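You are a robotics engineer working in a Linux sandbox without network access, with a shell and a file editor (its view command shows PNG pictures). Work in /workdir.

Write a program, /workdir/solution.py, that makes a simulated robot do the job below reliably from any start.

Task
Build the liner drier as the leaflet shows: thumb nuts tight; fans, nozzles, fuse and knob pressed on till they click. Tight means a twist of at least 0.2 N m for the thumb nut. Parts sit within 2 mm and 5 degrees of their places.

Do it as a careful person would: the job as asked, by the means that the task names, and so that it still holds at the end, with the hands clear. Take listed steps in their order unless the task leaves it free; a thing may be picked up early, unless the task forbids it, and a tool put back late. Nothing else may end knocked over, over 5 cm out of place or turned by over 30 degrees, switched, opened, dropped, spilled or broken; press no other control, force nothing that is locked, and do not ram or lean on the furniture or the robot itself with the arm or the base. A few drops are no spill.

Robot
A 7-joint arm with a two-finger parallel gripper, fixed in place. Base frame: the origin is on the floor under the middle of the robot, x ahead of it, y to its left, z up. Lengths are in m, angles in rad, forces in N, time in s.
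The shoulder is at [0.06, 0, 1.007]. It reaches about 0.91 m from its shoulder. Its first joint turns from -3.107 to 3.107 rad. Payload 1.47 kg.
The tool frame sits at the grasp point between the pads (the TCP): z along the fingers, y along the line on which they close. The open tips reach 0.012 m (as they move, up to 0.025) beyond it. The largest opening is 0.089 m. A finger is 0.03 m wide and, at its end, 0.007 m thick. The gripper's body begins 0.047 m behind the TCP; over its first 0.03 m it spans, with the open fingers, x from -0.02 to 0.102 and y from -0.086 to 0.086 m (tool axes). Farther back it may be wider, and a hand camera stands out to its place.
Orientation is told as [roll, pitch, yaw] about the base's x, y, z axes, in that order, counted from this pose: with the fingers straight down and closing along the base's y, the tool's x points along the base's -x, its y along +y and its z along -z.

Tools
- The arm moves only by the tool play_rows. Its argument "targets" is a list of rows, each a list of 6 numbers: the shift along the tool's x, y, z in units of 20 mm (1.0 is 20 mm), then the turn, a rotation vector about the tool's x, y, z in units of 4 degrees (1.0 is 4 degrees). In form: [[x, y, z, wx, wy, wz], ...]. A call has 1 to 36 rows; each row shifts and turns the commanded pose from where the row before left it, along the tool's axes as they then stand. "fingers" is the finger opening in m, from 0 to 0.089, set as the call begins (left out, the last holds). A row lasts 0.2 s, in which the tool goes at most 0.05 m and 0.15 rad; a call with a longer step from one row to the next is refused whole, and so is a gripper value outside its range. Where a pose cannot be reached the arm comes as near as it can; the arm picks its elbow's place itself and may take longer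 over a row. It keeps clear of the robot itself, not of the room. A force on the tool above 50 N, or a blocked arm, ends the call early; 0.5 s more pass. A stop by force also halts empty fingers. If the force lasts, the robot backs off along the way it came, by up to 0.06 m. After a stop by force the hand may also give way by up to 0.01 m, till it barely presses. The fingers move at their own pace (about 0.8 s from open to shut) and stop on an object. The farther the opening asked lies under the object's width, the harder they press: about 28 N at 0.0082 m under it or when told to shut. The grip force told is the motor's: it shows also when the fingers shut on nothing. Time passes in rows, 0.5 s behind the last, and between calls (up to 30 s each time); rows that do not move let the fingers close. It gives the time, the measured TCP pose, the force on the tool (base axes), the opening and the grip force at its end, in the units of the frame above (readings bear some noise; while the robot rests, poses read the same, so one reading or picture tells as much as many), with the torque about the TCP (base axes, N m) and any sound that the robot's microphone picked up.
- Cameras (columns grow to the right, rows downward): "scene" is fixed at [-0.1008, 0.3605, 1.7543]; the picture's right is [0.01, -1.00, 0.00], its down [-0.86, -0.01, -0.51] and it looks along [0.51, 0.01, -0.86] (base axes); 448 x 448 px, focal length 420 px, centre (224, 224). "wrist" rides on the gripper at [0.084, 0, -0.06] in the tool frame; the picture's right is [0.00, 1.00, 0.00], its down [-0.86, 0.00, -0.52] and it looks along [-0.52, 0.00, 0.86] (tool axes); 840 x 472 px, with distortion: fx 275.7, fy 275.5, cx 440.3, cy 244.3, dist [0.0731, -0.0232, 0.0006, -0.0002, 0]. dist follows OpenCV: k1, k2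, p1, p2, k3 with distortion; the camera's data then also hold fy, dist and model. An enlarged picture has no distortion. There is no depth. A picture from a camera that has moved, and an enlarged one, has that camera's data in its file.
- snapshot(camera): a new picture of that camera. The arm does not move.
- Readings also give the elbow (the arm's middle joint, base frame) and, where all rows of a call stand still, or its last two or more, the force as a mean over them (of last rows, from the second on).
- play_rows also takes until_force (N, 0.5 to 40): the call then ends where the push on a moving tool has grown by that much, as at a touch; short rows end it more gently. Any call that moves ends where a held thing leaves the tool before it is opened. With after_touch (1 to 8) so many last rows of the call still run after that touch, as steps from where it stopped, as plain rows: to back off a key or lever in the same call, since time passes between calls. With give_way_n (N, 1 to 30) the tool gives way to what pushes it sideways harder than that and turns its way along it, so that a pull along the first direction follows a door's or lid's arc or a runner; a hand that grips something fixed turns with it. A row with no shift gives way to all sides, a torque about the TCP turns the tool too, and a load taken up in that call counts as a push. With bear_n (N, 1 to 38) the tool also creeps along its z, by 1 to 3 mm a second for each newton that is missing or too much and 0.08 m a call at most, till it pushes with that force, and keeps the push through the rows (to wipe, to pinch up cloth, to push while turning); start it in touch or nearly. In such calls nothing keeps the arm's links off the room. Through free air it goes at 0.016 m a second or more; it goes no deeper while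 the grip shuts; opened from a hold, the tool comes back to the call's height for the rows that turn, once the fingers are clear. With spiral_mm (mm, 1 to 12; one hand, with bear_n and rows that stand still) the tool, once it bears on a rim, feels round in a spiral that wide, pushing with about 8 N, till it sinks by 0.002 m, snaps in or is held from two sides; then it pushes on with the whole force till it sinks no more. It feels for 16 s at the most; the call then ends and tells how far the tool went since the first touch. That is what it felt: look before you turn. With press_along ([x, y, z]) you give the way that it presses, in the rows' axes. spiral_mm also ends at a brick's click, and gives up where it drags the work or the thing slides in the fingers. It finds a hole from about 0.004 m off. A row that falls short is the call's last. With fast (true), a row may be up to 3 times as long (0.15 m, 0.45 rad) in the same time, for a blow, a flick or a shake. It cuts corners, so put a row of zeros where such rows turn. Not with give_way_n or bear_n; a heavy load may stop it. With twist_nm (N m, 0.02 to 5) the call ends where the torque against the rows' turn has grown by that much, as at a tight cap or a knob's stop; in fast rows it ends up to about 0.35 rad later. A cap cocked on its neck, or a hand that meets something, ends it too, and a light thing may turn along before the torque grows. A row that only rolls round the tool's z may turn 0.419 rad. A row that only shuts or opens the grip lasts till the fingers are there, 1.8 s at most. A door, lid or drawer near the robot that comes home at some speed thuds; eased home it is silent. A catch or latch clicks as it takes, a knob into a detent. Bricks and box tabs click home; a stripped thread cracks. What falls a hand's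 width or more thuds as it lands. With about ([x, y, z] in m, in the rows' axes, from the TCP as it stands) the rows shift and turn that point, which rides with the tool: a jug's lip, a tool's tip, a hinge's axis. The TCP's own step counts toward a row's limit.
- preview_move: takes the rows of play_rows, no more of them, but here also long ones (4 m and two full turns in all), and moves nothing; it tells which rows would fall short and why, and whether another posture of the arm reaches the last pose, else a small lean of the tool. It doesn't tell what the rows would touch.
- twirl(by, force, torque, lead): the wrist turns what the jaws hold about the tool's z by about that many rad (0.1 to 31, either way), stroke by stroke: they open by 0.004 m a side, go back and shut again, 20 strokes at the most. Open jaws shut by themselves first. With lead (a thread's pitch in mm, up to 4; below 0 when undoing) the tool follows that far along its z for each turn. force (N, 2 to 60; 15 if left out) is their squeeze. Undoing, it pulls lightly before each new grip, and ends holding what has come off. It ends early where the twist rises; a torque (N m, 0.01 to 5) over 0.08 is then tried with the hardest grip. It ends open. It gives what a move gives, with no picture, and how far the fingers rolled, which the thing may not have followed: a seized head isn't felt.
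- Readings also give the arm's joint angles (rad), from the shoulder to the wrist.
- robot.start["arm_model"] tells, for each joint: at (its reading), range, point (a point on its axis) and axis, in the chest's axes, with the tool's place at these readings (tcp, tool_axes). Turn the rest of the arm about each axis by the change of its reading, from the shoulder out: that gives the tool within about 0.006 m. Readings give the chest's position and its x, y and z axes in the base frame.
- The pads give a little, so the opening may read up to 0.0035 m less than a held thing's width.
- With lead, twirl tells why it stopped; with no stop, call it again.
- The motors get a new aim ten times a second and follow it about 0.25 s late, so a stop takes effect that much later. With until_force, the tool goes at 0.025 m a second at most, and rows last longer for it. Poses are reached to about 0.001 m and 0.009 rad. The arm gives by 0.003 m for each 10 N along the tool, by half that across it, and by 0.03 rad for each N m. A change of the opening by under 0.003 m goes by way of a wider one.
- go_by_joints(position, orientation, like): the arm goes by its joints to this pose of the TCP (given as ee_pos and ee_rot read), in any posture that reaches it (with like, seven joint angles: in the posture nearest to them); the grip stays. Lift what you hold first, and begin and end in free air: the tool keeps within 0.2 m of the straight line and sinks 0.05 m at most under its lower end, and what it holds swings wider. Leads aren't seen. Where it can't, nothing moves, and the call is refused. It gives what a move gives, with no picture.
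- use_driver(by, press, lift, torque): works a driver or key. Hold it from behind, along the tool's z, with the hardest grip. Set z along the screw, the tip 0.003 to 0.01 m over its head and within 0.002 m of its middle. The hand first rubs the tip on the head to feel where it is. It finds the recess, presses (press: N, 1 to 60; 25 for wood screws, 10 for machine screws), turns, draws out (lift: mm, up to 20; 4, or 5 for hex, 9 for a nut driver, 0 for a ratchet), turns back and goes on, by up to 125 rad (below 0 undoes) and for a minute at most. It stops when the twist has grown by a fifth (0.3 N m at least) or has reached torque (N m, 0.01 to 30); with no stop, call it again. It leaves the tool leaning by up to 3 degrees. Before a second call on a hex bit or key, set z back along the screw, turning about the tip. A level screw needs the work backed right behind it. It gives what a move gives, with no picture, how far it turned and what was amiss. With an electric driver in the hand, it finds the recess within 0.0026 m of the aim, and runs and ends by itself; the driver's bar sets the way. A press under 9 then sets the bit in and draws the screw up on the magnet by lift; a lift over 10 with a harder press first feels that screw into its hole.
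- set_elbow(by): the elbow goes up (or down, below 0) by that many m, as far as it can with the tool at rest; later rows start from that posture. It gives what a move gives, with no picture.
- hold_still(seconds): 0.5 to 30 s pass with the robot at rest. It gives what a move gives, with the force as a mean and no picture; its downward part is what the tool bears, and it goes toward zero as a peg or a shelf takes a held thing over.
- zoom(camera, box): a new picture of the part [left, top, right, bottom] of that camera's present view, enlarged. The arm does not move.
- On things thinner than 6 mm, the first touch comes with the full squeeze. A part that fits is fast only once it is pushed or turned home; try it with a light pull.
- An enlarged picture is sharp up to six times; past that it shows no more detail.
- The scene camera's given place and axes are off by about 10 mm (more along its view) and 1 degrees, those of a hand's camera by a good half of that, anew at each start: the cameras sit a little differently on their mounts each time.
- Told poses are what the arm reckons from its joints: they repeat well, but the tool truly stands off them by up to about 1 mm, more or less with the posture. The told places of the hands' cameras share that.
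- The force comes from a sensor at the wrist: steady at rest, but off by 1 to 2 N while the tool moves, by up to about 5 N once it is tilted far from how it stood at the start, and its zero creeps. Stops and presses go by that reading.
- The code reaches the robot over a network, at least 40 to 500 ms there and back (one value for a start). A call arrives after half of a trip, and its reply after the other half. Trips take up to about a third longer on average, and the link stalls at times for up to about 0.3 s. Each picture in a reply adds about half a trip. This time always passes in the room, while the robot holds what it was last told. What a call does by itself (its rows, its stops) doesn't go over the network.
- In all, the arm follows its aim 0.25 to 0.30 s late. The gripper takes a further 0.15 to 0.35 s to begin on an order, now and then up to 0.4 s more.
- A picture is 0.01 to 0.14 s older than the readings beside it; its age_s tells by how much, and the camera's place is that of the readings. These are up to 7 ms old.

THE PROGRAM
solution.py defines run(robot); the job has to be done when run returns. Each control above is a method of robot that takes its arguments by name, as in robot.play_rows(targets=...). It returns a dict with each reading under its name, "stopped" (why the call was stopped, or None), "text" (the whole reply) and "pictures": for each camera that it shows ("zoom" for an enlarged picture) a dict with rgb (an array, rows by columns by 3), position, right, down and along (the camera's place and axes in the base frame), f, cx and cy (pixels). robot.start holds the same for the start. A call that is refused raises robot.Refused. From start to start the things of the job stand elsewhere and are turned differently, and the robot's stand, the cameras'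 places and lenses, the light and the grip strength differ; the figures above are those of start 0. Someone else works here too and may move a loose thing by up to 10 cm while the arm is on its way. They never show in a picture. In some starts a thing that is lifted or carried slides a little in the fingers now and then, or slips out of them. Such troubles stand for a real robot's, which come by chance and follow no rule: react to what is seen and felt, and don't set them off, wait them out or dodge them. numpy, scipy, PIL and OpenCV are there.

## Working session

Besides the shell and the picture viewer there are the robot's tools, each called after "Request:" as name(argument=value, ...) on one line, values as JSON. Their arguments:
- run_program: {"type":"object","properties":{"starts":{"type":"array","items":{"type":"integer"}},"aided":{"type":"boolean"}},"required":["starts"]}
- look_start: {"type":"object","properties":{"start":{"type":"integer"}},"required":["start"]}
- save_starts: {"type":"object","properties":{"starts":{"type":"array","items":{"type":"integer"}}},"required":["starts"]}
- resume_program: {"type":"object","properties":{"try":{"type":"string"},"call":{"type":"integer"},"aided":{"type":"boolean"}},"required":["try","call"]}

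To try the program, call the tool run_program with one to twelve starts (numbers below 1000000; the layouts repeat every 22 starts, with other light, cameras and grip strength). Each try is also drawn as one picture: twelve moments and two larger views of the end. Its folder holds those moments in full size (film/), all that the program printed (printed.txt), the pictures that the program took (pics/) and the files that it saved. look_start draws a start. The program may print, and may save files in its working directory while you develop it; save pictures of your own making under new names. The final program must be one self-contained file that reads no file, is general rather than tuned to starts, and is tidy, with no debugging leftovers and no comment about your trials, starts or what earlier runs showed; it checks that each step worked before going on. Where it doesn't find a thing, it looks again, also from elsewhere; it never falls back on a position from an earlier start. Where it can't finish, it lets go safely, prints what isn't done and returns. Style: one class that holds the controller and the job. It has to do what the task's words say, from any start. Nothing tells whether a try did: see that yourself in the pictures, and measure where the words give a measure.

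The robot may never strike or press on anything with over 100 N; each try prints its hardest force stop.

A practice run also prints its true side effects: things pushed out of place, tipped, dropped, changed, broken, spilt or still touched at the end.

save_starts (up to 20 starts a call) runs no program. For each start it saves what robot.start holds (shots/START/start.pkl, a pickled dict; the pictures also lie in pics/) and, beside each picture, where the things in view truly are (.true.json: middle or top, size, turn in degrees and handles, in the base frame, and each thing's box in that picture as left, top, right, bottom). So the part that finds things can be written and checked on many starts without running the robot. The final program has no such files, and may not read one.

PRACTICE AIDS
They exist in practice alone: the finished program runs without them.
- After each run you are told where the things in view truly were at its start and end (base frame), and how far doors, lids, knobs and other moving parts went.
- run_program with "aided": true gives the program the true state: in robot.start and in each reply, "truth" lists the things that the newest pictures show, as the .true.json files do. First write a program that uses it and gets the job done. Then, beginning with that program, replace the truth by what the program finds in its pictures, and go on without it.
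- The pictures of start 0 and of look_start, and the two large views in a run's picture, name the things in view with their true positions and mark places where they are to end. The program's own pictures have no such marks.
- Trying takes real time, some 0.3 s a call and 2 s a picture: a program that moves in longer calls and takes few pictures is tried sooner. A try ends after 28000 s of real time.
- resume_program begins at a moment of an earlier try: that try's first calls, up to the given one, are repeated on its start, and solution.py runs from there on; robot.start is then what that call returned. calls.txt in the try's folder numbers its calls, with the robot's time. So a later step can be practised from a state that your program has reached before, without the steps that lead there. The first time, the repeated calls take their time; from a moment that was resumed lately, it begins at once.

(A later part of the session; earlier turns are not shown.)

```bash
cd /workdir && cat src/f_find.py
```

```text
# ---------------------------------------------------------------- finding things

def hues(rgb):
    """Red and blue against green, as logarithms."""
    light = np.log(rgb.astype(np.float32) + 6)
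    return np.stack([light[..., 0] - light[..., 1], light[..., 2] - light[..., 1]], axis=-1)


def cast_of(rgb):
    """The hue that grey things have in this picture."""
    return np.median(hues(cv2.blur(rgb, (3, 3))).reshape(-1, 2), axis=0)


def grid_on(frame, x_range, y_range, cell):
    x, y = np.meshgrid(np.arange(*x_range, cell), np.arange(*y_range, cell))
    return carry(frame, np.dstack([x, y, np.zeros_like(x)]))


def find_bench(view):
    """The frame midway between the two parts boards (x toward the beige one, y toward the back), or None."""
    tint = hues(cv2.blur(view.rgb, (3, 3))) - cast_of(view.rgb)
    boards = np.dstack([norm(tint - hue, axis=-1) < 0.06 for hue in ((-0.2, -0.11), (0.05, -0.14))]).astype(np.float32)
    cell, best = 0.01, (0.4, None)
    gap = int(round(BOARD_SPACING / cell))
    for yaw in rad(np.arange(0, 360, 2)):
        frame = pose([0.4, 0.2, BENCH_TOP + BOARD_THICKNESS], turn(Z * yaw))
        grid = grid_on(frame, (-1, 1), (-0.7, 0.7), cell)
        cover = cv2.blur(sample(boards, project(view, grid)[0]), (25, 27))
        score = cover[:, :-gap, 0] + cover[:, gap:, 1]
        row, column = np.unravel_index(score.argmax(), score.shape)
        if score[row, column] > best[0]:
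            middle = (grid[row, column] + grid[row, column + gap]) / 2
            best = score[row, column], pose(middle - Z * BOARD_THICKNESS, frame[:3, :3])
    return best[1]


def level_edges(views, frame, x_range, y_range, cell):
    """The views' edges as they would lie in the frame's plane: one layer for each of twelve directions."""
    grid = grid_on(frame, x_range, y_range, cell / 2)
    angles = np.arange(12) * np.pi / 12
    total, count = np.zeros((12, *grid[::2, ::2].shape[:2]), np.float32), np.zeros(grid[::2, ::2].shape[:2], np.float32)
    for view in views:
        pixels = np.concatenate([project(view, rows)[0].astype(np.float32) for rows in np.array_split(grid, 16)])
        shown = inside(view, pixels, 8)
        if shown[::2, ::2].any():
            x, y, wide, high = cv2.boundingRect(shown[::2, ::2].astype(np.uint8))
            fine, coarse = np.s_[2 * y:2 * (y + high), 2 * x:2 * (x + wide)], np.s_[y:y + high, x:x + wide]
            tensor = gradients(Record(rgb=sample(view.rgb, pixels[fine]), layers={}), 1)
            for layer, angle in zip(total, angles):
                strength = np.maximum(edge_strength(tensor, np.float32(np.cos(angle)), np.float32(np.sin(angle))), 0)
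                worth = strength ** 2 / (strength ** 2 + 0.03 ** 2) * shown[fine]
                layer[coarse] += cv2.dilate(worth, np.ones((3, 3)))[::2, ::2]
            count += shown[::2, ::2]
    return total / np.maximum(count, 1)


def level_guesses(views, frame, x_range, y_range, edges, yaws, most, cell=0.002):
    """The likeliest poses on the frame's plane of a shape with these edges, which all lie at one height."""
    pad = int(norm(edges[:, :2], axis=1).max() / cell) + 2
    border = np.array([-pad, pad]) * cell
    layers = level_edges(views, shifted(frame, Z * edges[:, 2].mean()), x_range + border, y_range + border, cell)
    high, wide = np.subtract(layers.shape[1:], 2 * pad)
    best, best_yaw = np.zeros((2, high, wide), np.float32)
    for yaw in yaws:
        cells = np.rint(edges[:, :3] @ turn(Z * yaw).T / cell).astype(int) + pad
        ways = np.rint((np.arctan2(edges[:, 4], edges[:, 3]) + yaw) / np.pi * 12 + 6).astype(int) % 12
        score = sum(layers[way, y:y + high, x:x + wide] for (x, y, _), way in zip(cells, ways)) / len(edges)
        best, best_yaw = np.maximum(best, score), np.where(score > best, yaw, best_yaw)
    rows, columns = np.nonzero((best == cv2.dilate(best, np.ones((13, 13)))) & (best > 0.2))
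    order = np.argsort(-best[rows, columns])[:most]
    return [frame @ pose([x_range[0] + x * cell, y_range[0] + y * cell, 0], turn(Z * best_yaw[y, x]))
            for y, x in zip(rows[order], columns[order])]


def showing(views, place, most):
    """The views that show this place, those with it nearest to their middle first."""
    offsets = [np.abs(project(view, place[:3, 3])[0] / view.rgb.shape[1::-1] - 0.5).max() for view in views]
    return [views[i] for i in np.argsort(offsets)[:most] if offsets[i] < 0.5]


def base_guesses(views, bench):
    """The likeliest poses of the base by its outline, each both ways round."""
    top = rectangle((-145, 145), (-80, 80), 0)[::2]
    guesses = level_guesses(views, shifted(bench, Z * BASE_HEIGHT), (-0.35, 0.35), (-0.2, 0.2), top, rad(np.arange(0, 180, 2)), 3, 0.004)
    return [guess @ pose(axes=turn(Z * yaw)) for guess in guesses for yaw in (0, np.pi)]


def find_base(views, bench):
    """The best fit of the bare base in one of the views, or None."""
    fits = [fit(BASE, place, [view], (6, 3, 1.5, 0.8, 0.5)) for place in base_guesses(views, bench) for view in showing(views, place, 1)]
    return max((result for result in fits if result.share > 0.35), key=lambda result: result.share, default=None)


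def camera_error(views, base):
    """How the hand camera truly sits against where it is told to be, and the base's pose: the two that make
    all the views of the base agree. Also gives the number of views that do."""
    def misfit(x):
        place = nudged(base, x[6:])
        gaps = [(p[:3, 3] - place[:3, 3], turn_of(p @ inv(place)))
                for p in (told @ nudged(error, x[:6]) @ local for told, local in seen)]
        level = (place[2, 3] - BENCH_TOP - BASE_HEIGHT) / 0.001
        return np.r_[(np.array(gaps).reshape(-1, 2, 3) / [[0.0004], [0.002]]).ravel(), x[:6] / 0.02, level]

    error = np.eye(4)
    for spreads in ((8, 4, 2, 1, 0.5), (4, 2, 1, 0.5), (1, 0.5, 0.25)):
        fits = [fit(BASE, base, [view], spreads) for view in views]
        seen = [(view.told, inv(view.camera) @ result.pose) for view, result in zip(views, fits) if result.share > 0.52]
        step = least_squares(misfit, np.zeros(12), loss="soft_l1", x_scale=1e-3).x
        error, base = nudged(error, step[:6]), nudged(base, step[6:])
        for view in views:
            view.camera = view.told @ error
    return Record(error=error, base=base, views=len(seen))


def paint(view, colour):
    """Tells for each pixel whether it has this colour."""
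    if colour not in view.layers:
        rgb = cv2.blur(view.rgb, (3, 3))
        if colour == "black":
            view.layers[colour] = rgb.max(axis=2) < 0.48 * np.percentile(rgb.max(axis=2), 80)
        else:
            tint = hues(rgb) - view.cast
            length = norm(tint, axis=-1)
            view.layers[colour] = (length > 0.33) & (tint @ heading(rad(HUE_ANGLES[colour]))[:2] > 0.94 * length)
    return view.layers[colour]


def colour_match(kind, place, views, screens=()):
    """How well (0 to 1) the views have the part's colour where it should show."""
    points, normals, hits = carry(place, kind.patches[:, :3]), kind.patches[:, 6:] @ place[:3, :3].T, [[True] * 3]
    for view in views if len(points) else ():
        eye, pixels = view.camera[:3, 3], project(view, points)[0]
        shown = inside(view, pixels) & (np.sum(normals * unit(eye - points), axis=1) > 0.4)
        shown &= ~hidden(points + 0.5 * MM * normals, eye, [(kind.form, place), *view.screens, *screens])
        hits.append(paint(view, kind.colour)[tuple(np.rint(pixels[shown]).astype(int).T[::-1])])
    return min(np.concatenate(hits).mean() / 0.65, 1)


def bore_match(place, views, screens):
    """How well (0 to 1) the views show a thumb nut's bore, which tells it from the knob."""
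    worth = [[1.0]]
    for view in views:
        edges = visible_edges(NUT.form, place, view, screens)
        bore = edges[norm(edges[:, :2], axis=1) < 0.0045]
        worth.append(match_edges(view, place, bore, 0.5 * MM)[3] if len(bore) else [])
    return min(np.concatenate(worth).mean() / 0.25, 1)


def tilts(angles, spacing):
    """Turns that lean the z axis by these angles (degrees), all the way round."""
    return [turn(heading(way) * angle) for angle in rad(angles)
            for way in np.linspace(0, 2 * np.pi, max(int(round(2 * np.pi * np.sin(angle) / rad(spacing))), 1), endpoint=False)]


def rested(site, form, place):
    """The pose, raised or lowered till the shape rests on the floor under it."""
    return shifted(place, -Z * headroom(site.floor, site.bench, place[None], skin_of(form, 0.004))[0])


def squared(kind, place):
    """The nearest pose in which the part stands square on one of its faces, or lies on its side."""
    up = place[2, :3]
    if kind.round and abs(up[2]) < 0.7:
        sag = NOZZLE_SAG if kind is NOZZLE else 0
        up = unit(up * [1, 1, 0]) * np.cos(sag) - Z * np.sin(sag)
    else:
        up = np.sign(up) * (np.abs(up) == np.abs(up).max())
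    axes = swing(place[:3, :3] @ up, Z) @ place[:3, :3] if up @ place[2, :3] < 1 - 1e-12 else place[:3, :3]
    return pose(carry(place, kind.form.middle) - axes @ kind.form.middle, axes)


def distance(kind, place, other):
    """How far the part's ends or corners are apart in two poses."""
    points = np.array([kind.form.low, kind.form.high]) * (Z if kind.round else 1)
    return norm(carry(place, points) - carry(other, points), axis=1).max()


def best_fit(site, kind, guesses, views, screens=(), coarse=4):
    """The best that comes of fitting the part from each of the guessed poses. It has to rest on something and be none
    of the screens; one that rests square is preferred."""
    def worth(result):
        if any(form is kind.form and norm(carry(at, form.middle) - carry(result.pose, form.middle)) < 0.012 for form, at in screens):
            return 0
        over, under = (headroom(heights, site.bench, result.pose[None], skin_of(kind.form, 0.004))[0] for heights in (highest, site.floor))
        return result.share * np.clip(1.15 - max(over, -under) / 0.015, 0, 1) * (0.85 if result.pose[2, 2] < -0.5 else 1)

    def rank(result):
        return worth(result) * (0.5 + 0.5 * colour_match(kind, result.pose, views, screens))

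    highest = brim(site, screens)
    finest = max(np.min([project(view, guesses[0][:3, 3])[1] / view.f for view in views]) / MM * 0.7, 0.2 * len(views))
    spreads, results = np.geomspace(coarse, finest, 5), [Record(pose=place) for place in guesses]
    for stage, keep in ((spreads[:2], 6), (spreads[1:4], 2), (spreads[3:], 1)):
        results = [fit(kind.form, r.pose, views, stage, (0.01,) * 3 + (0.5,) * 3, screens) for r in results]
        results = sorted(results, key=rank, reverse=True)[:keep]
    free = results[0]
    square = fit(kind.form, rested(site, kind.form, squared(kind, free.pose)), views, spreads[1:], (0.01, 0.01, 1e-4, 1e-3, 1e-3, 0.5), screens)
    best = square if rank(square) > 0.88 * rank(free) else free
    likeness = colour_match(kind, best.pose, views, screens) * (bore_match(best.pose, views, screens) if kind is NUT else 1)
    return Record(kind=kind, pose=best.pose, share=worth(best) * likeness)


def colour_spots(kind, views, height):
    """Where the views show patches of the part's colour and size, taken to lie at this height."""
    spots = []
    for view in views if kind.colour else ():
        mask = cv2.morphologyEx(paint(view, kind.colour).astype(np.uint8), cv2.MORPH_CLOSE, np.ones((5, 5)))
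        _, _, stats, centres = cv2.connectedComponentsWithStats(mask)
        for (x, y, wide, high, area), centre in zip(stats[1:], centres[1:]):
            spot = on_plane(view, centre, height)
            radius = kind.form.radius * view.f / project(view, spot)[1]
            whole = inside(view, np.array([[x, y], [x + wide, y + high]]), 1).all()
            if whole and area > 0.03 * radius ** 2 and max(wide, high) < 2.4 * radius:
                spots.append(spot)
    return spots


def tumbled(site, kind, pivot, spot, view):
    """Guesses at a part in all the attitudes that it can rest in, each with its pivot on the sight line to the spot."""
    attitudes = tilts([0, 18, 36], 20) + tilts([90 + np.degrees(NOZZLE_SAG) * (kind is NOZZLE)], 20) + tilts([180] * (not kind.two_sided and kind is not MOTOR and kind is not NOZZLE), 20)
    if not kind.round:
        flat = FILTER_FLAT[:3, :3] if kind is FILTER else np.eye(3)
        attitudes = [turn(Z * yaw) @ axes for yaw in rad(np.arange(0, 180, 12)) for axes in (flat, np.eye(3))[:1 + (kind is FILTER)]]
    guesses = []
    for axes in attitudes:
        height = carry(rested(site, kind.form, pose(spot - axes @ pivot, axes)), pivot)[2]
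        guesses.append(pose(on_plane(view, project(view, spot)[0], height) - axes @ pivot, axes))
    return guesses


def find_parts(site, views, wanted, known, level, x_range, y_range):
    """Finds so many parts of each wanted kind, or fewer, in this area of a level frame and apart from the known bodies."""
    fixtures = np.where(site.bare_fixed > site.bare_floor + 0.002, 2, 0).astype(np.float32)
    found, taken = [], raised(fixtures, site.bench, known + [(BASE, site.base)])

    def vacant(point, underside=level[2, 3]):
        on_bench = np.all(carry(inv(site.bench), point)[:2] > TABLE_CORNER - 0.004)
        cell = cells_of(site.bench, point)
        return on_bench and underside > taken[cell] - 0.003 and point[2] > site.floor[cell] - 0.005

    def lacking(kind):
        return wanted.get(kind.name, 0) - sum(part.kind is kind for part in found)

    def accept(parts, enough):
        for part in sorted(parts, key=lambda part: -part.share):
            underside = carry(part.pose, skin_of(part.kind.form, 0.008))[:, 2].min()
            if part.share > enough and lacking(part.kind) and vacant(carry(part.pose, part.kind.form.middle), underside):
                found.append(part)
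                taken[:] = raised(taken, site.bench, [(part.kind.form, part.pose)])

    doubtful, screens = {}, known + [(SLAB, site.base)]
    for kind in filter(lacking, KINDS):
        yaws = [0] if kind.round else rad(np.arange(0, 180, 2))
        places = level_guesses(views, level, x_range, y_range, kind.crown, yaws, 60)
        doubtful[kind.name] = parts = []
        for place in [place @ FILTER_FLAT if kind is FILTER else place for place in places]:
            near = showing(views, place @ pose(kind.form.middle), 3)
            if near and lacking(kind) and len(parts) < kind.count + 4 and vacant(carry(place, kind.form.middle)):
                parts.append(best_fit(site, kind, [place], near, screens))
                accept(parts[-1:], 0.5)
    for kind in filter(lacking, KINDS):
        parts, tried = sorted(doubtful[kind.name], key=lambda part: -part.share), []
        spots = [(kind.form.middle, carry(part.pose, kind.form.middle)) for part in parts if 0.3 < part.share < 0.5]
        spots += [(kind.mark, spot) for spot in colour_spots(kind, views, level[2, 3] + kind.mark[2])]
        for pivot, spot in spots if kind is not RING else ():
            near = showing(views, pose(spot), 3)
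            if near and vacant(spot) and all(norm((spot - other)[:2]) > 0.015 for other in tried):
                tried.append(spot)
                parts.append(best_fit(site, kind, tumbled(site, kind, pivot, spot, near[0]), near, screens))
        accept(parts, 0.33)
    return found


def find_astray(site, kind, views, known, level, rows):
    """Looks for a fallen part that may lean or perch anyhow on the base or the known bodies, in a box 0.32 m long
    that stands on a level frame and is made of rows 0.08 m wide. Gives the part or None."""
    form, screens, half = kind.form, known + [(SLAB, site.base)], np.array([0.36, 0.24 + max(rows)])

    def cells(view, points):
        """Where the view shows the points against the level."""
        return (carry(inv(level), on_plane(view, project(view, points)[0], level[2, 3]))[:, :2] + half) / CELL

    def strange_edges(view):
        layers = level_edges([view], level, (-half[0], half[0]), (-half[1], half[1]), CELL)
        points = np.vstack([carry(place, visible_edges(other, place, view, screens)[:, :3]) for other, place in known + [(BASE, site.base)]])
        x, y = np.rint(np.clip(cells(view, points), 0, 2 * half / CELL - 1)).astype(int).T
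        layers[:, y, x] = 0
        return layers

    def scores(view, layers, place):
        """How well the part's edges would match after each of the steps."""
        edges, middle = visible_edges(form, place, view), carry(place, form.middle)
        edges = edges[::len(edges) // 60 + 1]
        at, ahead = (cells(view, carry(place, edges[:, :3] + edges[:, 3:6] * along)) for along in (0, MM))
        ways = np.rint(np.arctan2(*(ahead - at).T[::-1]) / np.pi * 12 + 6).astype(int) % 12
        index = np.ravel_multi_index((ways, *np.rint(at).astype(int).T[::-1]), layers.shape, mode="clip")
        shifts = np.rint(cells(view, middle + steps) - cells(view, middle[None])).astype(int) @ [1, layers.shape[2]]
        return layers.take(index[:, None] + shifts, mode="clip").sum(axis=0) / max(len(edges), 30)

    def apart(place):
        """Tells whether the part would lie in the open, not within or behind a known body."""
        sunk = [hidden(carry(place, edges[:, :3] - 1.2 * MM * edges[:, 6:]), view.camera[:3, 3], screens)
                for view in views for edges in [visible_edges(form, place, view)]]
        return np.concatenate([[True], *sunk]).mean() < 0.3

    steps = np.array(list(product(*[np.arange(-0.04, 0.04, 0.004)] * 2, np.arange(-0.016, 0.016, 0.004)))) @ level[:3, :3].T
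    tiles, highest = product((-0.12, -0.04, 0.04, 0.12), rows, np.arange(0.012, 0.12, 0.032)), brim(site, known)
    tiles = [tile for tile in carry(level, np.array(list(tiles))) if tile[2] - 0.016 < highest[cells_of(site.bench, tile + steps)].max()]
    attitudes = [lean @ turn(Z * spin) for lean in tilts(np.arange(0, 91 if kind.two_sided else 181, 20), 22)
                 for spin in rad(np.arange(0, 180, 180 if kind.round else 20))]
    edges_seen, guesses = [(view, strange_edges(view)) for view in views], []
    for axes, tile in product(attitudes, tiles):
        place = pose(tile - axes @ form.middle - Z * ((skin_of(form, 0.008) - form.middle) @ axes[2]).min(), axes)
        total = sum(scores(view, layers, place) for view, layers in edges_seen)
        guesses.append((total.max(), shifted(place, steps[total.argmax()])))
    guesses = sorted(guesses, key=lambda guess: -guess[0])[:500]
    guesses.sort(key=lambda guess: -guess[0] * (1 + colour_match(kind, guess[1], views, screens)))
    guesses = list(islice(filter(apart, [place for _, place in guesses]), 40))
    part = guesses and best_fit(site, kind, guesses, views, screens)
    return part if part and part.share > 0.47 and apart(part.pose) else None


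def fit_held(form, place, view, width, down, exact):
    """The pose in the tool's frame of a part that was held at this place, and may since have slid down or swung."""
    def evidence(result):
        return result.found * result.share

    points = carry(place, skin_of(form, 0.003))
    off_pads = norm(np.maximum(np.abs(points - Z * (tip_reach(width) - 0.018)) - [0.015, 1, 0.018], 0), axis=1) - np.abs(points[:, 1])
    pivot = points[off_pads < off_pads.min() + 0.001].mean(axis=0)
    guesses = [pose(pivot + down * [slide, 0, slide], turn(Y * angle)) @ pose(-pivot) @ place
               for slide in np.arange(-0.004, 0.021, 0.004) for angle in rad(np.arange(-70, 71, 14))]
    hold = np.array([0.001, 0.0005, 0.001, 0.02, 0.03, 0.02]) * (1 if exact else 8)
    rough = sorted((fit(form, guess, [view], (2, 1), hold * [4, 1, 4, 1, 4, 1]) for guess in guesses), key=evidence)
    same, *others = [fit(form, guess, [view], (1, 0.5, 0.25, 0.15), hold) for guess in [place] + [result.pose for result in rough[-8:]]]
    best = max(others, key=evidence)
    return best if evidence(best) > 1.3 * evidence(same) else same
```

```bash
cd /workdir && cat src/g_plan.py
```

```text
# ---------------------------------------------------------------- planning grips and paths

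def band(width, low, high, half_length=0.0, frame=np.eye(4)):
    """Two faces (mm) that the fingers may close on along the frame's y; on a round part they are mere lines."""
    xs = ticks(-half_length, half_length, 3)
    face = np.array([(x, width / 2, z) for x in xs for z in np.arange(low + 0.25, high, 0.5)])
    across = np.arange(0, max(half_length - 5, 16), 3 if half_length < 20 else 8)
    tips = np.array([(x, 0, z) for x in np.r_[-across[:0:-1], across] for z in np.arange(low - 1.5, high + 6, 1 if high - low < 13 else 3)])
    return Record(width=width * MM, faces=carry(frame, np.array([face, face * [1, -1, 1]]) * MM), tips=carry(frame, tips * MM),
                  axes=frame[:3, :3], share=0.5 / min(len(xs), 4), enough=min(high - low, 18))


BANDS = {"motor": [band(28, 0, 37)], "fan": [band(42, 0, 11)], "duct": [band(54, 24, 66)], "clamp bar": [band(21.7, 0, 8.65, 71)],
         "thumb nut": [band(26, 0, 12)], "knob": [band(26, 0, 12)], "fuse": [band(18, 16, 29)],
         "heater barrel": [band(54, 9, 36)], "nozzle": [band(54, 9, 24)],
         "filter": [band(12, 18, 42, 35), band(70, 12, 42, 4.5, pose(axes=turn(Z * np.pi / 2))), band(42, 0, 12, 35, inv(FILTER_FLAT))]}
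FINGER_GAP, HOVER, STEEPEST, CAMERA = 0.0045, 0.05, rad(66), np.array([0.084, 0, -0.06])


@lru_cache(maxsize=None)
def hand_points(width, opening):
    """Points on the finger tips, on the rest of the fingers and on the hand, as they shut from opening to width."""
    opened = finger_blocks(opening)
    return skin(opened[:2] + finger_blocks(width)[:2], 0.006), skin(opened[2:], 0.008), skin(hand_blocks(opening), 0.014)


def grips(kind, faces, axes):
    """The sound ways to close on a band with the tool's axes so: tool poses in the part's frame, their costs and
    the opening that they need."""
    across, along, depth = np.moveaxis((faces.faces - faces.tips[:, None, None]) @ axes * [1, 1, -1] / MM, -1, 0)
    touch = np.clip(depth / 3, 0, 1) * np.clip((15 - np.abs(across)) / 3, 0, 1) * (depth < 32) + 1e-9
    extent = touch.sum(axis=2).min(axis=1) * faces.share
    aside, middle = (np.average(value, axis=2, weights=touch).mean(axis=1) for value in (across, along))
    origins = faces.tips + np.outer(middle * MM, axes[:, 1]) - axes[:, 2] * tip_reach(faces.width)
    costs = 2 * (1 - np.minimum(extent / faces.enough, 1)) ** 2 + 0.3 * (aside / 15) ** 2
    costs += 0.3 * (1 - np.minimum((depth * touch).max(axis=(1, 2)) / 26, 1)) + (0 if kind.round else 20 * np.abs(faces.tips[:, 0]))
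    origins, costs = origins[extent > 3], costs[extent > 3]
    points = (skin_of(kind.form, 0.005) - origins[:, None]) @ axes
    between = (np.abs(points[..., 0]) < 0.018) & (points[..., 2] < tip_reach(faces.width) + 0.002)
    needed = 2 * (np.abs(points[..., 1]) * between).max(axis=1)
    opening = round(max(np.median(needed) if len(needed) else 0, faces.width) + 2 * FINGER_GAP, 3)
    sound = (needed < opening - FINGER_GAP) & (opening < 0.089)
    for solid in hand_blocks(faces.width):
        sound &= ~np.all((points > solid.low - 0.007) & (points < solid.high + 0.007), axis=2).any(axis=1)
    return np.array([pose(origin, axes) for origin in origins[sound]]), costs[sound], opening


def turned_over(kind):
    return pose(Z * kind.form.high[2], OUTWARD)


def alike(kind, place, either_way=True):
    """All the poses in which the part would lie just the same, or those that leave the same side up."""
    if kind.round:
        place = place @ pose(axes=turn(Z * np.arctan2(place[2, 1], place[2, 0])))
    spins = [pose(axes=turn(Z * angle)) for angle in rad(np.arange(0, 360, 10 if kind.round else 180))]
    flips = [np.eye(4), turned_over(kind)][:1 + (kind.two_sided and either_way and kind is not NUT)]
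    return np.array([place @ flip @ spin for flip in flips for spin in spins])


def obstacles(site, bodies, ground=None):
    """The height map of the site (or this one) with these bodies on it, bare and widened by four margins."""
    heights = raised(site.fixed if ground is None else ground, site.bench, bodies)
    snug, near = widened(heights, 0.002), widened(heights, 0.006)
    roomy = widened(near, 0.008)
    return Record(bench=site.bench, bare=heights, snug=snug, near=near, roomy=roomy, wide=widened(widened(roomy, 0.016), 0.016))


def lean_cost(fingers, steepest=STEEPEST):
    lean = angle_between(fingers, -Z)
    return np.where(lean < steepest, 0.5 * lean + lean ** 2, np.inf)


def arm_room(maps, arm):
    """How far the forearm, which widens along the wrist's axis, stays over the map in each of these postures."""
    links = np.stack([arm.elbow + (arm.wrist - arm.elbow) * share + arm.hinge * side * min(share, 0.6)
                      for share in (0, 0.3, 0.5, 0.7, 0.85, 1) for side in (-0.14, 0, 0.14)], axis=1)
    return (links[..., 2] - maps.wide[cells_of(maps.bench, links)]).min(axis=1) - 0.075


def arm_strain(maps, tools):
    """How awkward each of the tool poses is for the arm; infinite where it can't be taken."""
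    arm = posture(tools)
    able = (arm_room(maps, arm) > 0) & (arm.spare > 0.004) & (arm.span > 0.25) & (np.abs(arm.roll) < ROLL_LIMIT) & (arm.twist < 1.3) & (arm.bend > 0.15)
    able &= norm(tools[:, :2, 3] - SHOULDER[:2], axis=1) > 0.2
    cost = 0.02 * arm.roll ** 2 + 0.3 * arm.twist ** 2 + np.maximum(0.5 - arm.bend, 0) + 15 * np.maximum(0.03 - arm.spare, 0)
    return np.where(able, cost, np.inf)


def strain(maps, tools, width, opening):
    """How hard it is to bring the hand to each of the tool poses and take it away again; infinite where it can't be done."""
    tips, fingers, hand = hand_points(width, opening)
    sight = ticks(CAMERA - Z * HOVER, Z * 0.015, 0.008)[:-3]

    def over(heights, points, least, penalty=np.inf, back=0.0):
        return lambda stack: np.where(headroom(heights, maps.bench, stack, points - Z * back) > least, 0, penalty)

    cost = np.zeros(len(tools))
    for test in (over(maps.snug, tips, 0.0013), lambda stack: arm_strain(maps, stack), over(maps.near, hand, 0.005),
                 over(maps.snug, fingers, 0.003), over(maps.snug, tips, 0.0013, back=0.02), over(maps.near, hand, 0.005, back=HOVER),
                 lambda stack: 0.3 * (arm_strain(maps, pose(Z * HOVER) @ stack) + arm_strain(maps, stack @ pose(-Z * HOVER))),
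                 over(maps.near, tips, 0.0013, 0.3), over(maps.near, fingers, 0.003, 0.3), over(maps.roomy, hand, 0.012, 0.4),
                 over(maps.bare, sight, 0, 0.4)):
        left = np.flatnonzero(np.isfinite(cost))
        for first in range(0, len(left), 400):
            cost[left[first:first + 400]] += test(tools[left[first:first + 400]])
    return cost


def goal_costs(goals, fingers):
    """What each goal costs by itself and by the lean of the fingers, which are given in the part's frame."""
    fingers = goals.poses[:, :3, :3] @ fingers
    return goals.costs + lean_cost(fingers, goals.steepest) + 2 * angle_between(fingers, -Z) * goals.final


def best_goals(maps, goals, poses, width):
    """The cost and pose of the best goal for each of these grips, which all have the same axes."""
    costs = goal_costs(goals, poses[0, :3, 2])
    order = np.argsort(costs)[:max(min(np.isfinite(costs).sum(), 150), 1)]
    tools = (goals.poses[order, None] @ poses).reshape(-1, 4, 4)
    table = costs[order, None] + strain(maps, tools, width, round(width + 2 * FINGER_GAP, 3)).reshape(len(order), -1)
    return table.min(axis=0), goals.poses[order[table.argmin(axis=0)]]


def best_transfer(maps, kind, place, goals, loose):
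    """The cheapest way to take a part from its place to one of the goals, or None. A loose grip may close on the
    part askew, and leaves it lying less exactly."""
    starts, options, best = alike(kind, place), [], Record(cost=np.inf)
    skews = product((0, -12, 12, -24, 24), (0,) if kind.round else (0, -15, 15, -30, 30)) if loose else [(0, 0)]
    for faces, (tip, twist), pitch in product(BANDS[kind.name], skews, rad(np.arange(-180, 180, 10 if loose else 5))):
        axes = faces.axes @ turn(Z * rad(twist)) @ turn(X * rad(tip)) @ turn(Y * pitch) @ OUTWARD
        start_costs = lean_cost(starts[:, :3, :3] @ axes[:, 2]) + (abs(tip) + abs(twist)) / 20
        options.append((start_costs, goal_costs(goals, axes[:, 2]).min(), faces, axes))
    for start_costs, least, faces, axes in sorted(options, key=lambda option: option[0].min() + option[1]):
        able = start_costs + least < best.cost
        poses, costs, opening = grips(kind, faces, axes) if able.any() else ([], None, None)
        if len(poses):
            picks = strain(maps, (starts[able, None] @ poses).reshape(-1, 4, 4), faces.width, opening).reshape(able.sum(), -1)
            picks += start_costs[able, None] + costs
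            order = np.argsort(picks.min(axis=0))
            for batch in np.array_split(order, len(order) // 12 + 1):
                if picks[:, batch[0]].min() + least < best.cost:
                    totals, ends = best_goals(maps, goals, poses[batch], faces.width)
                    totals += picks[:, batch].min(axis=0)
                    i = totals.argmin()
                    if totals[i] < best.cost:
                        best = Record(cost=totals[i], grip=poses[batch[i]], width=faces.width, opening=opening, goal=ends[i],
                                      start=starts[able][picks[:, batch[i]].argmin()], final=goals.final, loose=loose)
    return best if np.isfinite(best.cost) else None


def free_spots(site, maps, count):
    """Points on level stretches of the bench with room round them, well within the arm's reach."""
    x, y = np.meshgrid(*[corner + np.arange(size) * CELL for corner, size in zip(MAP_CORNER, MAP_SIZE)], indexing="ij")
    points = carry(site.bench, np.dstack([x, y, site.bare_floor - site.bench[2, 3]]))
    level = widened(site.bare_floor, 0.036) + widened(-site.bare_floor, 0.036) < 0.001
    room = ndimage.distance_transform_edt((maps.bare < site.bare_floor + 0.002) & (site.bare_floor > BENCH_TOP - 0.01)) * CELL
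    radius = norm(points[..., :2] - SHOULDER[:2], axis=-1)
    score = np.where(level & (y < 0.15) & (room > 0.04), np.minimum(room, 0.11), -1) - 0.4 * np.maximum(np.abs(radius - 0.5) - 0.1, 0)
    spots = []
    while len(spots) < count and score.max() > 0:
        spots.append(points[np.unravel_index(score.argmax(), score.shape)])
        score[norm(points - spots[-1], axis=-1) < 0.08] = -1
    return spots


def spot_goals(site, maps, kind, spots, attitudes):
    """Goals at these spots, for a part that is put down in one of the attitudes at any yaw. A part on its side is
    best left with its axis across the arm's line, and one that is to stand is best not let go aslant."""
    poses, costs = [pose(Z * 9)], [np.inf]
    for attitude in attitudes:
        points = (skin_of(kind.form, 0.008) - kind.form.middle) @ attitude.T
        lying = abs(attitude[2, 2]) < 0.7
        for spot, yaw in product(spots, rad(np.arange(0, 360, 15))):
            spin, outward = turn(Z * (yaw + bearing(spot))), heading(bearing(spot))
            if np.all(maps.near[cells_of(site.bench, points @ spin.T + spot)] < spot[2] + 0.001):
                axes = spin @ attitude
                poses.append(pose(spot - Z * points[:, 2].min() - axes @ kind.form.middle, axes))
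                costs.append(2 * (axes[:, 2] @ outward) ** 2 if lying else 3 * norm(axes[:2, 2]))
    return Record(poses=np.array(poses), costs=np.array(costs), steepest=STEEPEST, final=False)


def stages(site, maps, kind, place, seat):
    """The sets of goals for a part, the best first, each with whether a loose grip will do: its seat; upright at a
    free spot; the same, though let go aslant; on its side across the arm's line; and, for one that is upside down,
    tipped so far that it settles on its side, or as it lies now."""
    yield Record(poses=alike(kind, seat, False), costs=0.0, steepest=rad(4 if kind is NUT else 22), final=True), False
    spots = free_spots(site, maps, 3)
    yield spot_goals(site, maps, kind, spots, [np.eye(3)]), False
    slants = [turn(axis * rad(angle)) for axis in (X, Y) for angle in (-30, -15, 15, 30) if kind.form.high[2] < 0.02]
    yield spot_goals(site, maps, kind, spots, [np.eye(3)] + slants), True
    spins = [turn(Z * spin) for spin in rad(np.arange(0, 360, 10 if kind.round else 180))]
    if kind is not BAR:
        yield spot_goals(site, maps, kind, spots, [squared(kind, pose(axes=turn(X * np.pi / 2) @ spin))[:3, :3] for spin in spins]), True
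    if place[2, 2] < -0.7:
        yield spot_goals(site, maps, kind, spots, [turn(X * rad(103)) @ spin for spin in spins]), True
        yield spot_goals(site, maps, kind, spots, [OUTWARD]), True


def shoves(site, maps, kind, place):
    """The straight pushes that the part has room for: where each meets it, its way and length, and where it should leave the part."""
    points = skin_of(kind.form, 0.003)
    cloud, centre = carry(place, points), carry(place, kind.form.middle)
    ground, spread = max(site.bare_floor[cells_of(site.bench, cloud)].max(), cloud[:, 2].min()), np.var(cloud[:, :2], axis=0).sum()
    for way, offset in product(heading(rad(np.arange(0, 360, 20))), (0, -0.03, 0.03, -0.055, 0.055)):
        along, aside = (cloud - centre) @ way, (cloud - centre) @ np.cross(Z, way) - offset
        left, right = (along[np.abs(aside - side) < 0.002].min(initial=1) for side in (-0.004, 0.004))
        if max(left, right) == 1 or abs(left - right) > 0.006:
            continue
        contact, moved = centre + way * (left + right) / 2 + np.cross(Z, way) * offset, place
        contact[2] = cloud[norm((cloud - contact)[:, :2], axis=1) < 0.006, 2].max()
        for count in range(1, 21):
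            middle = carry(moved, kind.form.middle)
            lever = np.cross(Z, contact + way * 0.005 * (count - 1) - middle)
            shift = np.linalg.solve(np.eye(3) + np.outer(lever, lever) / spread, way * 0.005)
            moved = pose(middle + shift, turn(Z * (lever @ shift) / spread)) @ pose(-middle) @ moved
            under = maps.bare[cells_of(site.bench, carry(moved, points))]
            if under.max() > ground + 0.002 or under.min() < BENCH_TOP - 0.01:
                break
            if count in (3, 5, 8, 13, 20):
                end = squared(kind, moved)
                drop = carry(end, points)[:, 2].min() - site.bare_floor[cells_of(site.bench, middle)]
                yield Record(contact=contact, way=way, length=0.005 * count, end=shifted(end, -Z * drop))


def best_shove(site, maps, kind, place):
    """For a part that can't be gripped where it lies: the two ends of a push with shut fingers that should mend that, or None."""
    plain = [(faces.width, grips(kind, faces, faces.axes @ turn(Y * pitch) @ OUTWARD)) for faces in BANDS[kind.name]
             for pitch in rad([0, -12, 12, 180])]
    plain = [(width, poses[np.argsort(costs)[::3]], opening) for width, (poses, costs, opening) in plain if len(poses)]

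    def hardship(shove):
        starts = alike(kind, shove.end)[::3 if kind.round else 1]
        costs = np.concatenate([strain(maps, tools, width, opening) + lean_cost(tools[:, :3, 2]) for width, poses, opening in plain
                                for tools in [(starts[:, None] @ poses).reshape(-1, 4, 4)]])
        return min(costs.min(), 4) - 0.3 * np.log1p(np.isfinite(costs).sum()) + 3 * norm((shove.end[:3, 3] - SHOULDER)[:2])

    crowded, tips = obstacles(site, [(kind.form, place)], maps.bare), hand_points(0, 0)[0]
    for shove in sorted(shoves(site, maps, kind, place), key=hardship):
        options = []
        for lean, roll, back in product(rad(np.arange(0, 46, 7.5)), rad(np.arange(-150, 151, 15)), (0.006, 0.014)):
            axes = tool_from([bearing(shove.contact), 1, 0, 0, -lean, roll])[:3, :3]
            toes = tips @ axes.T
            toes = toes[toes[:, 2] < toes[:, 2].min() + 0.003]
            toe = toes[toes @ shove.way > (toes @ shove.way).max() - 0.003].mean(axis=0) * [1, 1, 0] + Z * toes[:, 2].min()
            options.append([pose(shove.contact - toe + shove.way * length, axes) for length in np.linspace(-back, shove.length, 6)])
        options = np.array(options)
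        depth = headroom(maps.snug, site.bench, options.reshape(-1, 4, 4), tips).reshape(len(options), -1).min(axis=1) - 0.002
        options[..., 2, 3] -= np.minimum(depth, 0.012)[:, None]
        options = options[depth > 0.0035]
        if len(options):
            costs = strain(maps, options.reshape(-1, 4, 4), 0, 0).reshape(len(options), -1).max(axis=1)
            costs += strain(crowded, options[:, 0], 0, 0) + lean_cost(options[:, 0, :3, 2])
            if np.isfinite(costs.min()):
                return Record(start=options[costs.argmin(), 0], end=options[costs.argmin(), -1], way=shove.way, result=shove.end)
    return None


def route(maps, start, goal, points):
    """Tool poses that lead from one pose to another, with the points that the tool carries well over everything."""
    first, change = arm_terms(start), arm_terms(goal) - arm_terms(start)
    change[0] = wrap(change[0])
    length = norm([change[0] * max(first[1], first[1] + change[1]), change[1], change[2]])
    terms = first + np.outer(ticks(0, 1, 1 / (1 + max(length / 0.04, (abs(change[0] + change[5]) + norm(change[3:5])) / 0.12))), change)
    heights = np.maximum(maps.wide, BENCH_TOP + 0.075)
    for _ in range(3):
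        path = np.array([within_reach(tool_from(row)) for row in terms])
        room = np.minimum(headroom(heights, maps.bench, path, points) - 0.02, arm_room(maps, posture(path)))
        needed = np.maximum(ndimage.maximum_filter1d(terms[:, 2] - room, 3), terms[:, 2])
        terms[:, 2] = np.minimum(np.maximum.accumulate(needed), np.maximum.accumulate(needed[::-1])[::-1])
    path = [within_reach(tool_from(row)) for row in terms]
    return [path[0], *path, path[-1], goal]
```

```bash
cd /workdir && cp -r src src_026pre && for f in src/*.py; do awk -v f=$f 'length>130{print f":"NR": "length}' $f; done | awk '{print}' | wc -l; for f in src/*.py; do awk -v f=$f 'length>140{print f":"NR": "$0}' $f; done; python3 -m pyflakes --version; python3 -m pycodestyle --version; python3 -m black --version
```

```text
52
src/b_models.py:54: KNOB = kind("knob", 1, shape(turned([(0, 0), (13, 0), (13, 12), (12.75, 12), (12.75, 15.3), (11.25, 17), (0, 17)]), marks=[rings(0, 3.1, out=(0, -1))]),
src/b_models.py:66: RING = kind("spare ring", 1, shape(turned([(10.6, 0), (10.6, 10), (6.4, 10), (6.4, 0)])), rings(10, 10.6, 6.4), "black", [rings(10, 8.5)], two_sided=True)
src/f_find.py:197:     square = fit(kind.form, rested(site, kind.form, squared(kind, free.pose)), views, spreads[1:], (0.01, 0.01, 1e-4, 1e-3, 1e-3, 0.5), screens)
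src/f_find.py:220:     attitudes = tilts([0, 18, 36], 20) + tilts([90 + np.degrees(NOZZLE_SAG) * (kind is NOZZLE)], 20) + tilts([180] * (not kind.two_sided and kind is not MOTOR and kind is not NOZZLE), 20)
src/f_find.py:285:         points = np.vstack([carry(place, visible_edges(other, place, view, screens)[:, :3]) for other, place in known + [(BASE, site.base)]])
src/g_plan.py:84:     able = (arm_room(maps, arm) > 0) & (arm.spare > 0.004) & (arm.span > 0.25) & (np.abs(arm.roll) < ROLL_LIMIT) & (arm.twist < 1.3) & (arm.bend > 0.15)
src/h_job.py:138:         good &= (norm(tools[:, :2, 3] - SHOULDER[:2], axis=1) > 0.24) & (headroom(self.maps.wide, self.maps.bench, tools, self.load_points()) > 0.03)
src/h_job.py:238:             if clear and max(fit(form, part.pose, [view], (1.5, 0.8, 0.5), (0.002,) * 3 + (0.1,) * 3, screens).share for view in clear) < 0.27:
src/h_job.py:240:         area = [(-0.5, 0.75), (-0.22, 0.3)] if around is None else [(middle - 0.22, middle + 0.22) for middle in carry(inv(site.bench), around)[:2]]
src/h_job.py:244:             self.loose += find_parts(site, views, {**self.missing(), RING.name: 0}, self.bodies(), site.base, (-0.15, 0.15), (-0.085, 0.085))
src/h_job.py:253:             part = kind is not RING and self.missing()[kind.name] and views and find_astray(self.site, kind, views, self.bodies(), level, rows)
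src/h_job.py:337:         return Record(kind=job.kind, pose=seen.pose, share=share, home=share > 0.35 and max(aside, height, -0.6 * height) < 0.0025 and lean < rad(5),
src/h_job.py:360:             plans = [(best_transfer(others, job.kind, part.pose, *choice), part, others) for part, others, choice in zip(parts, maps, choices) if choice]
src/h_job.py:474:         views = [self.look_at([(SLAB, base)], 0.005), self.look_at([self.held_body(), (form, shifted(base @ local, Z * (job.entry - job.short)))], 0.008)]
src/h_job.py:480:                 seen = fit(other.kind.form, base @ other.seat, views, (1, 0.5, 0.25), (0.001, 0.001, 1e-4, 0.003, 0.003, 0.01), [self.held_body(), (SLAB, base)])
python3.13: No module named pyflakes
python3.13: No module named pycodestyle
python3.13: No module named black
```

```bash
cd /workdir && (time OMP_NUM_THREADS=1 python3 t15.py 2) 2>&1 | tail -25
```

```text
2 t1+9 b [ 0. -0.] [[-2.0, 213.0], [199.0, 240.0]] duc:0.55,0.75 hea:0.68,0.59 noz:0.61,0.55 fil:0.60 cla:0.71 4°/0 fan:0.60,0.60 thu:0.61,0.49 kno:0.70 fus:0.59 spa:0.70 mot:0.58,0.58

real	0m11.512s
user	0m10.841s
sys	0m0.408s
```

```bash
cd /workdir && for f in src/*.py; do awk -v f=$f 'length>130 && length<=140{print substr(f,5,1)":"NR": "$0}' $f; done; cat ed.py
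```

```text
b:49: DUCT = kind("duct", 2, shape(turned([(33, 0), (33, 3.2), (27, 3.2), (27, 66), (24.2, 66), (24.2, 0)])), rings(66, 27, 24.2), "black")
b:50: BAR = kind("clamp bar", 1, shape(block((-71.4, 71.4), (-10.85, 10.85), (0, 8.65)), marks=[circle(3.5, (x, 0, 8.65)) for x in STUDS]),
b:52: NUT = kind("thumb nut", 2, shape(turned([(13.1, 0), (13.25, 11), (12.3, 12), (4.1, 12), (3.3, 11.2), (3.3, 0)]), marks=[rings(12, 4.05)]),
b:60: BARREL = kind("heater barrel", 2, shape(turned([(23, 0), (23, 9), (27, 9), (27, 26), (27, 36), (23.5, 36), (23.5, 26), (19, 26), (19, 0)])),
b:78:                  turned([(0, 47), (34, 47), (34, 50.4), (25.5, 60), (25.5, 101), (16, 101), (16, 126), (0, 126)])), pose([0.2, 0.24, 0])
e:73:         starts = level_guesses(views, bench, (side - 0.12, side + 0.12), (-0.12, 0.12), rectangle((-124.5, 124.5), (-134.5, 134.5), 8)[::2],
f:84:     guesses = level_guesses(views, shifted(bench, Z * BASE_HEIGHT), (-0.35, 0.35), (-0.2, 0.2), top, rad(np.arange(0, 180, 2)), 3, 0.004)
f:90:     fits = [fit(BASE, place, [view], (6, 3, 1.5, 0.8, 0.5)) for place in base_guesses(views, bench) for view in showing(views, place, 1)]
f:182:         if any(form is kind.form and norm(carry(at, form.middle) - carry(result.pose, form.middle)) < 0.012 for form, at in screens):
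f:184:         over, under = (headroom(heights, site.bench, result.pose[None], skin_of(kind.form, 0.004))[0] for heights in (highest, site.floor))
f:223:         attitudes = [turn(Z * yaw) @ axes for yaw in rad(np.arange(0, 180, 12)) for axes in (flat, np.eye(3))[:1 + (kind is FILTER)]]
f:308:     tiles = [tile for tile in carry(level, np.array(list(tiles))) if tile[2] - 0.016 < highest[cells_of(site.bench, tile + steps)].max()]
f:329:     off_pads = norm(np.maximum(np.abs(points - Z * (tip_reach(width) - 0.018)) - [0.015, 1, 0.018], 0), axis=1) - np.abs(points[:, 1])
f:335:     same, *others = [fit(form, guess, [view], (1, 0.5, 0.25, 0.15), hold) for guess in [place] + [result.pose for result in rough[-8:]]]
g:8:     tips = np.array([(x, 0, z) for x in np.r_[-across[:0:-1], across] for z in np.arange(low - 1.5, high + 6, 1 if high - low < 13 else 3)])
g:16:          "filter": [band(12, 18, 42, 35), band(70, 12, 42, 4.5, pose(axes=turn(Z * np.pi / 2))), band(42, 0, 12, 35, inv(FILTER_FLAT))]}
g:36:     costs += 0.3 * (1 - np.minimum((depth * touch).max(axis=(1, 2)) / 26, 1)) + (0 if kind.round else 20 * np.abs(faces.tips[:, 0]))
g:100:                  over(maps.snug, fingers, 0.003), over(maps.snug, tips, 0.0013, back=0.02), over(maps.near, hand, 0.005, back=HOVER),
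g:159:     score = np.where(level & (y < 0.15) & (room > 0.04), np.minimum(room, 0.11), -1) - 0.4 * np.maximum(np.abs(radius - 0.5) - 0.1, 0)
g:194:         yield spot_goals(site, maps, kind, spots, [squared(kind, pose(axes=turn(X * np.pi / 2) @ spin))[:3, :3] for spin in spins]), True
g:201:     """The straight pushes that the part has room for: where each meets it, its way and length, and where it should leave the part."""
g:204:     ground, spread = max(site.bare_floor[cells_of(site.bench, cloud)].max(), cloud[:, 2].min()), np.var(cloud[:, :2], axis=0).sum()
g:234:         costs = np.concatenate([strain(maps, tools, width, opening) + lean_cost(tools[:, :3, 2]) for width, poses, opening in plain
g:246:             options.append([pose(shove.contact - toe + shove.way * length, axes) for length in np.linspace(-back, shove.length, 6)])
g:264:     terms = first + np.outer(ticks(0, 1, 1 / (1 + max(length / 0.04, (abs(change[0] + change[5]) + norm(change[3:5])) / 0.12))), change)
h:6:     return Record(kind=kind, seat=pose(np.r_[at, height] * MM), entry=entry * MM, finish=finish, carrier=carrier, short=short * MM)
h:118:         view = make_view(self.robot.zoom(camera="wrist", box=box)["pictures"]["zoom"], [(shape(*finger_blocks(self.width)), self.tool)])
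h:135:         tools = np.array([pose(target - distance * sight - frame @ self.mount[:3, 3], frame) for sight, frame in zip(sights, axes)])
h:280:         guesses = [rested(self.site, form, nudged(part.pose @ middle, np.r_[0, 0, 0, turn_of(lean)]) @ inv(middle)) for lean in leans]
h:302:         screens = [(screen, inv(self.tool) @ at) for screen, at in view.screens + [(SLAB, self.site.base)] + self.built(self.site.base)]
h:343:             return [self.look_at([(SLAB, self.site.base)], 0.005), self.look_at([(job.kind.form, self.site.base @ job.seat)], 0.015)]
h:348:             guesses = [shifted(job.seat, Z * job.entry * share) @ pose(axes=lean) for share in (0, 0.5, 1) for lean in tilts([0, 12], 18)]
h:395:             """The planned grip on the part as it now shows. If it has to be, it is raised or drawn in a little, or not turned along."""
h:491:         clear = max(entry + 0.02, 0.012 - headroom(self.maps.near, self.site.bench, goal[None], skin_of(held.kind.form, 0.004))[0])
h:507:             self.play([shifted(tool, -Z * (0 if job.kind is MOTOR else 0.006 if job.kind is NUT else 0.003))], 0.001, until_force=4)
h:549:         """For a part that sits in its fit but isn't fast: screws it on once more, or presses it home with the shut finger tips."""
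h:610:             self.settle(pose(self.lost_near + Z * (NUT_HOLD + tip_reach(NUT_OPENING)), swing(self.tool[:3, 2], -Z) @ self.tool[:3, :3]))
def sub(p,*pairs):
    s=open(p).read()
    for a,b in pairs:
        assert s.count(a)==1,(p,a,s.count(a)); s=s.replace(a,b)
    open(p,'w').write(s)
```

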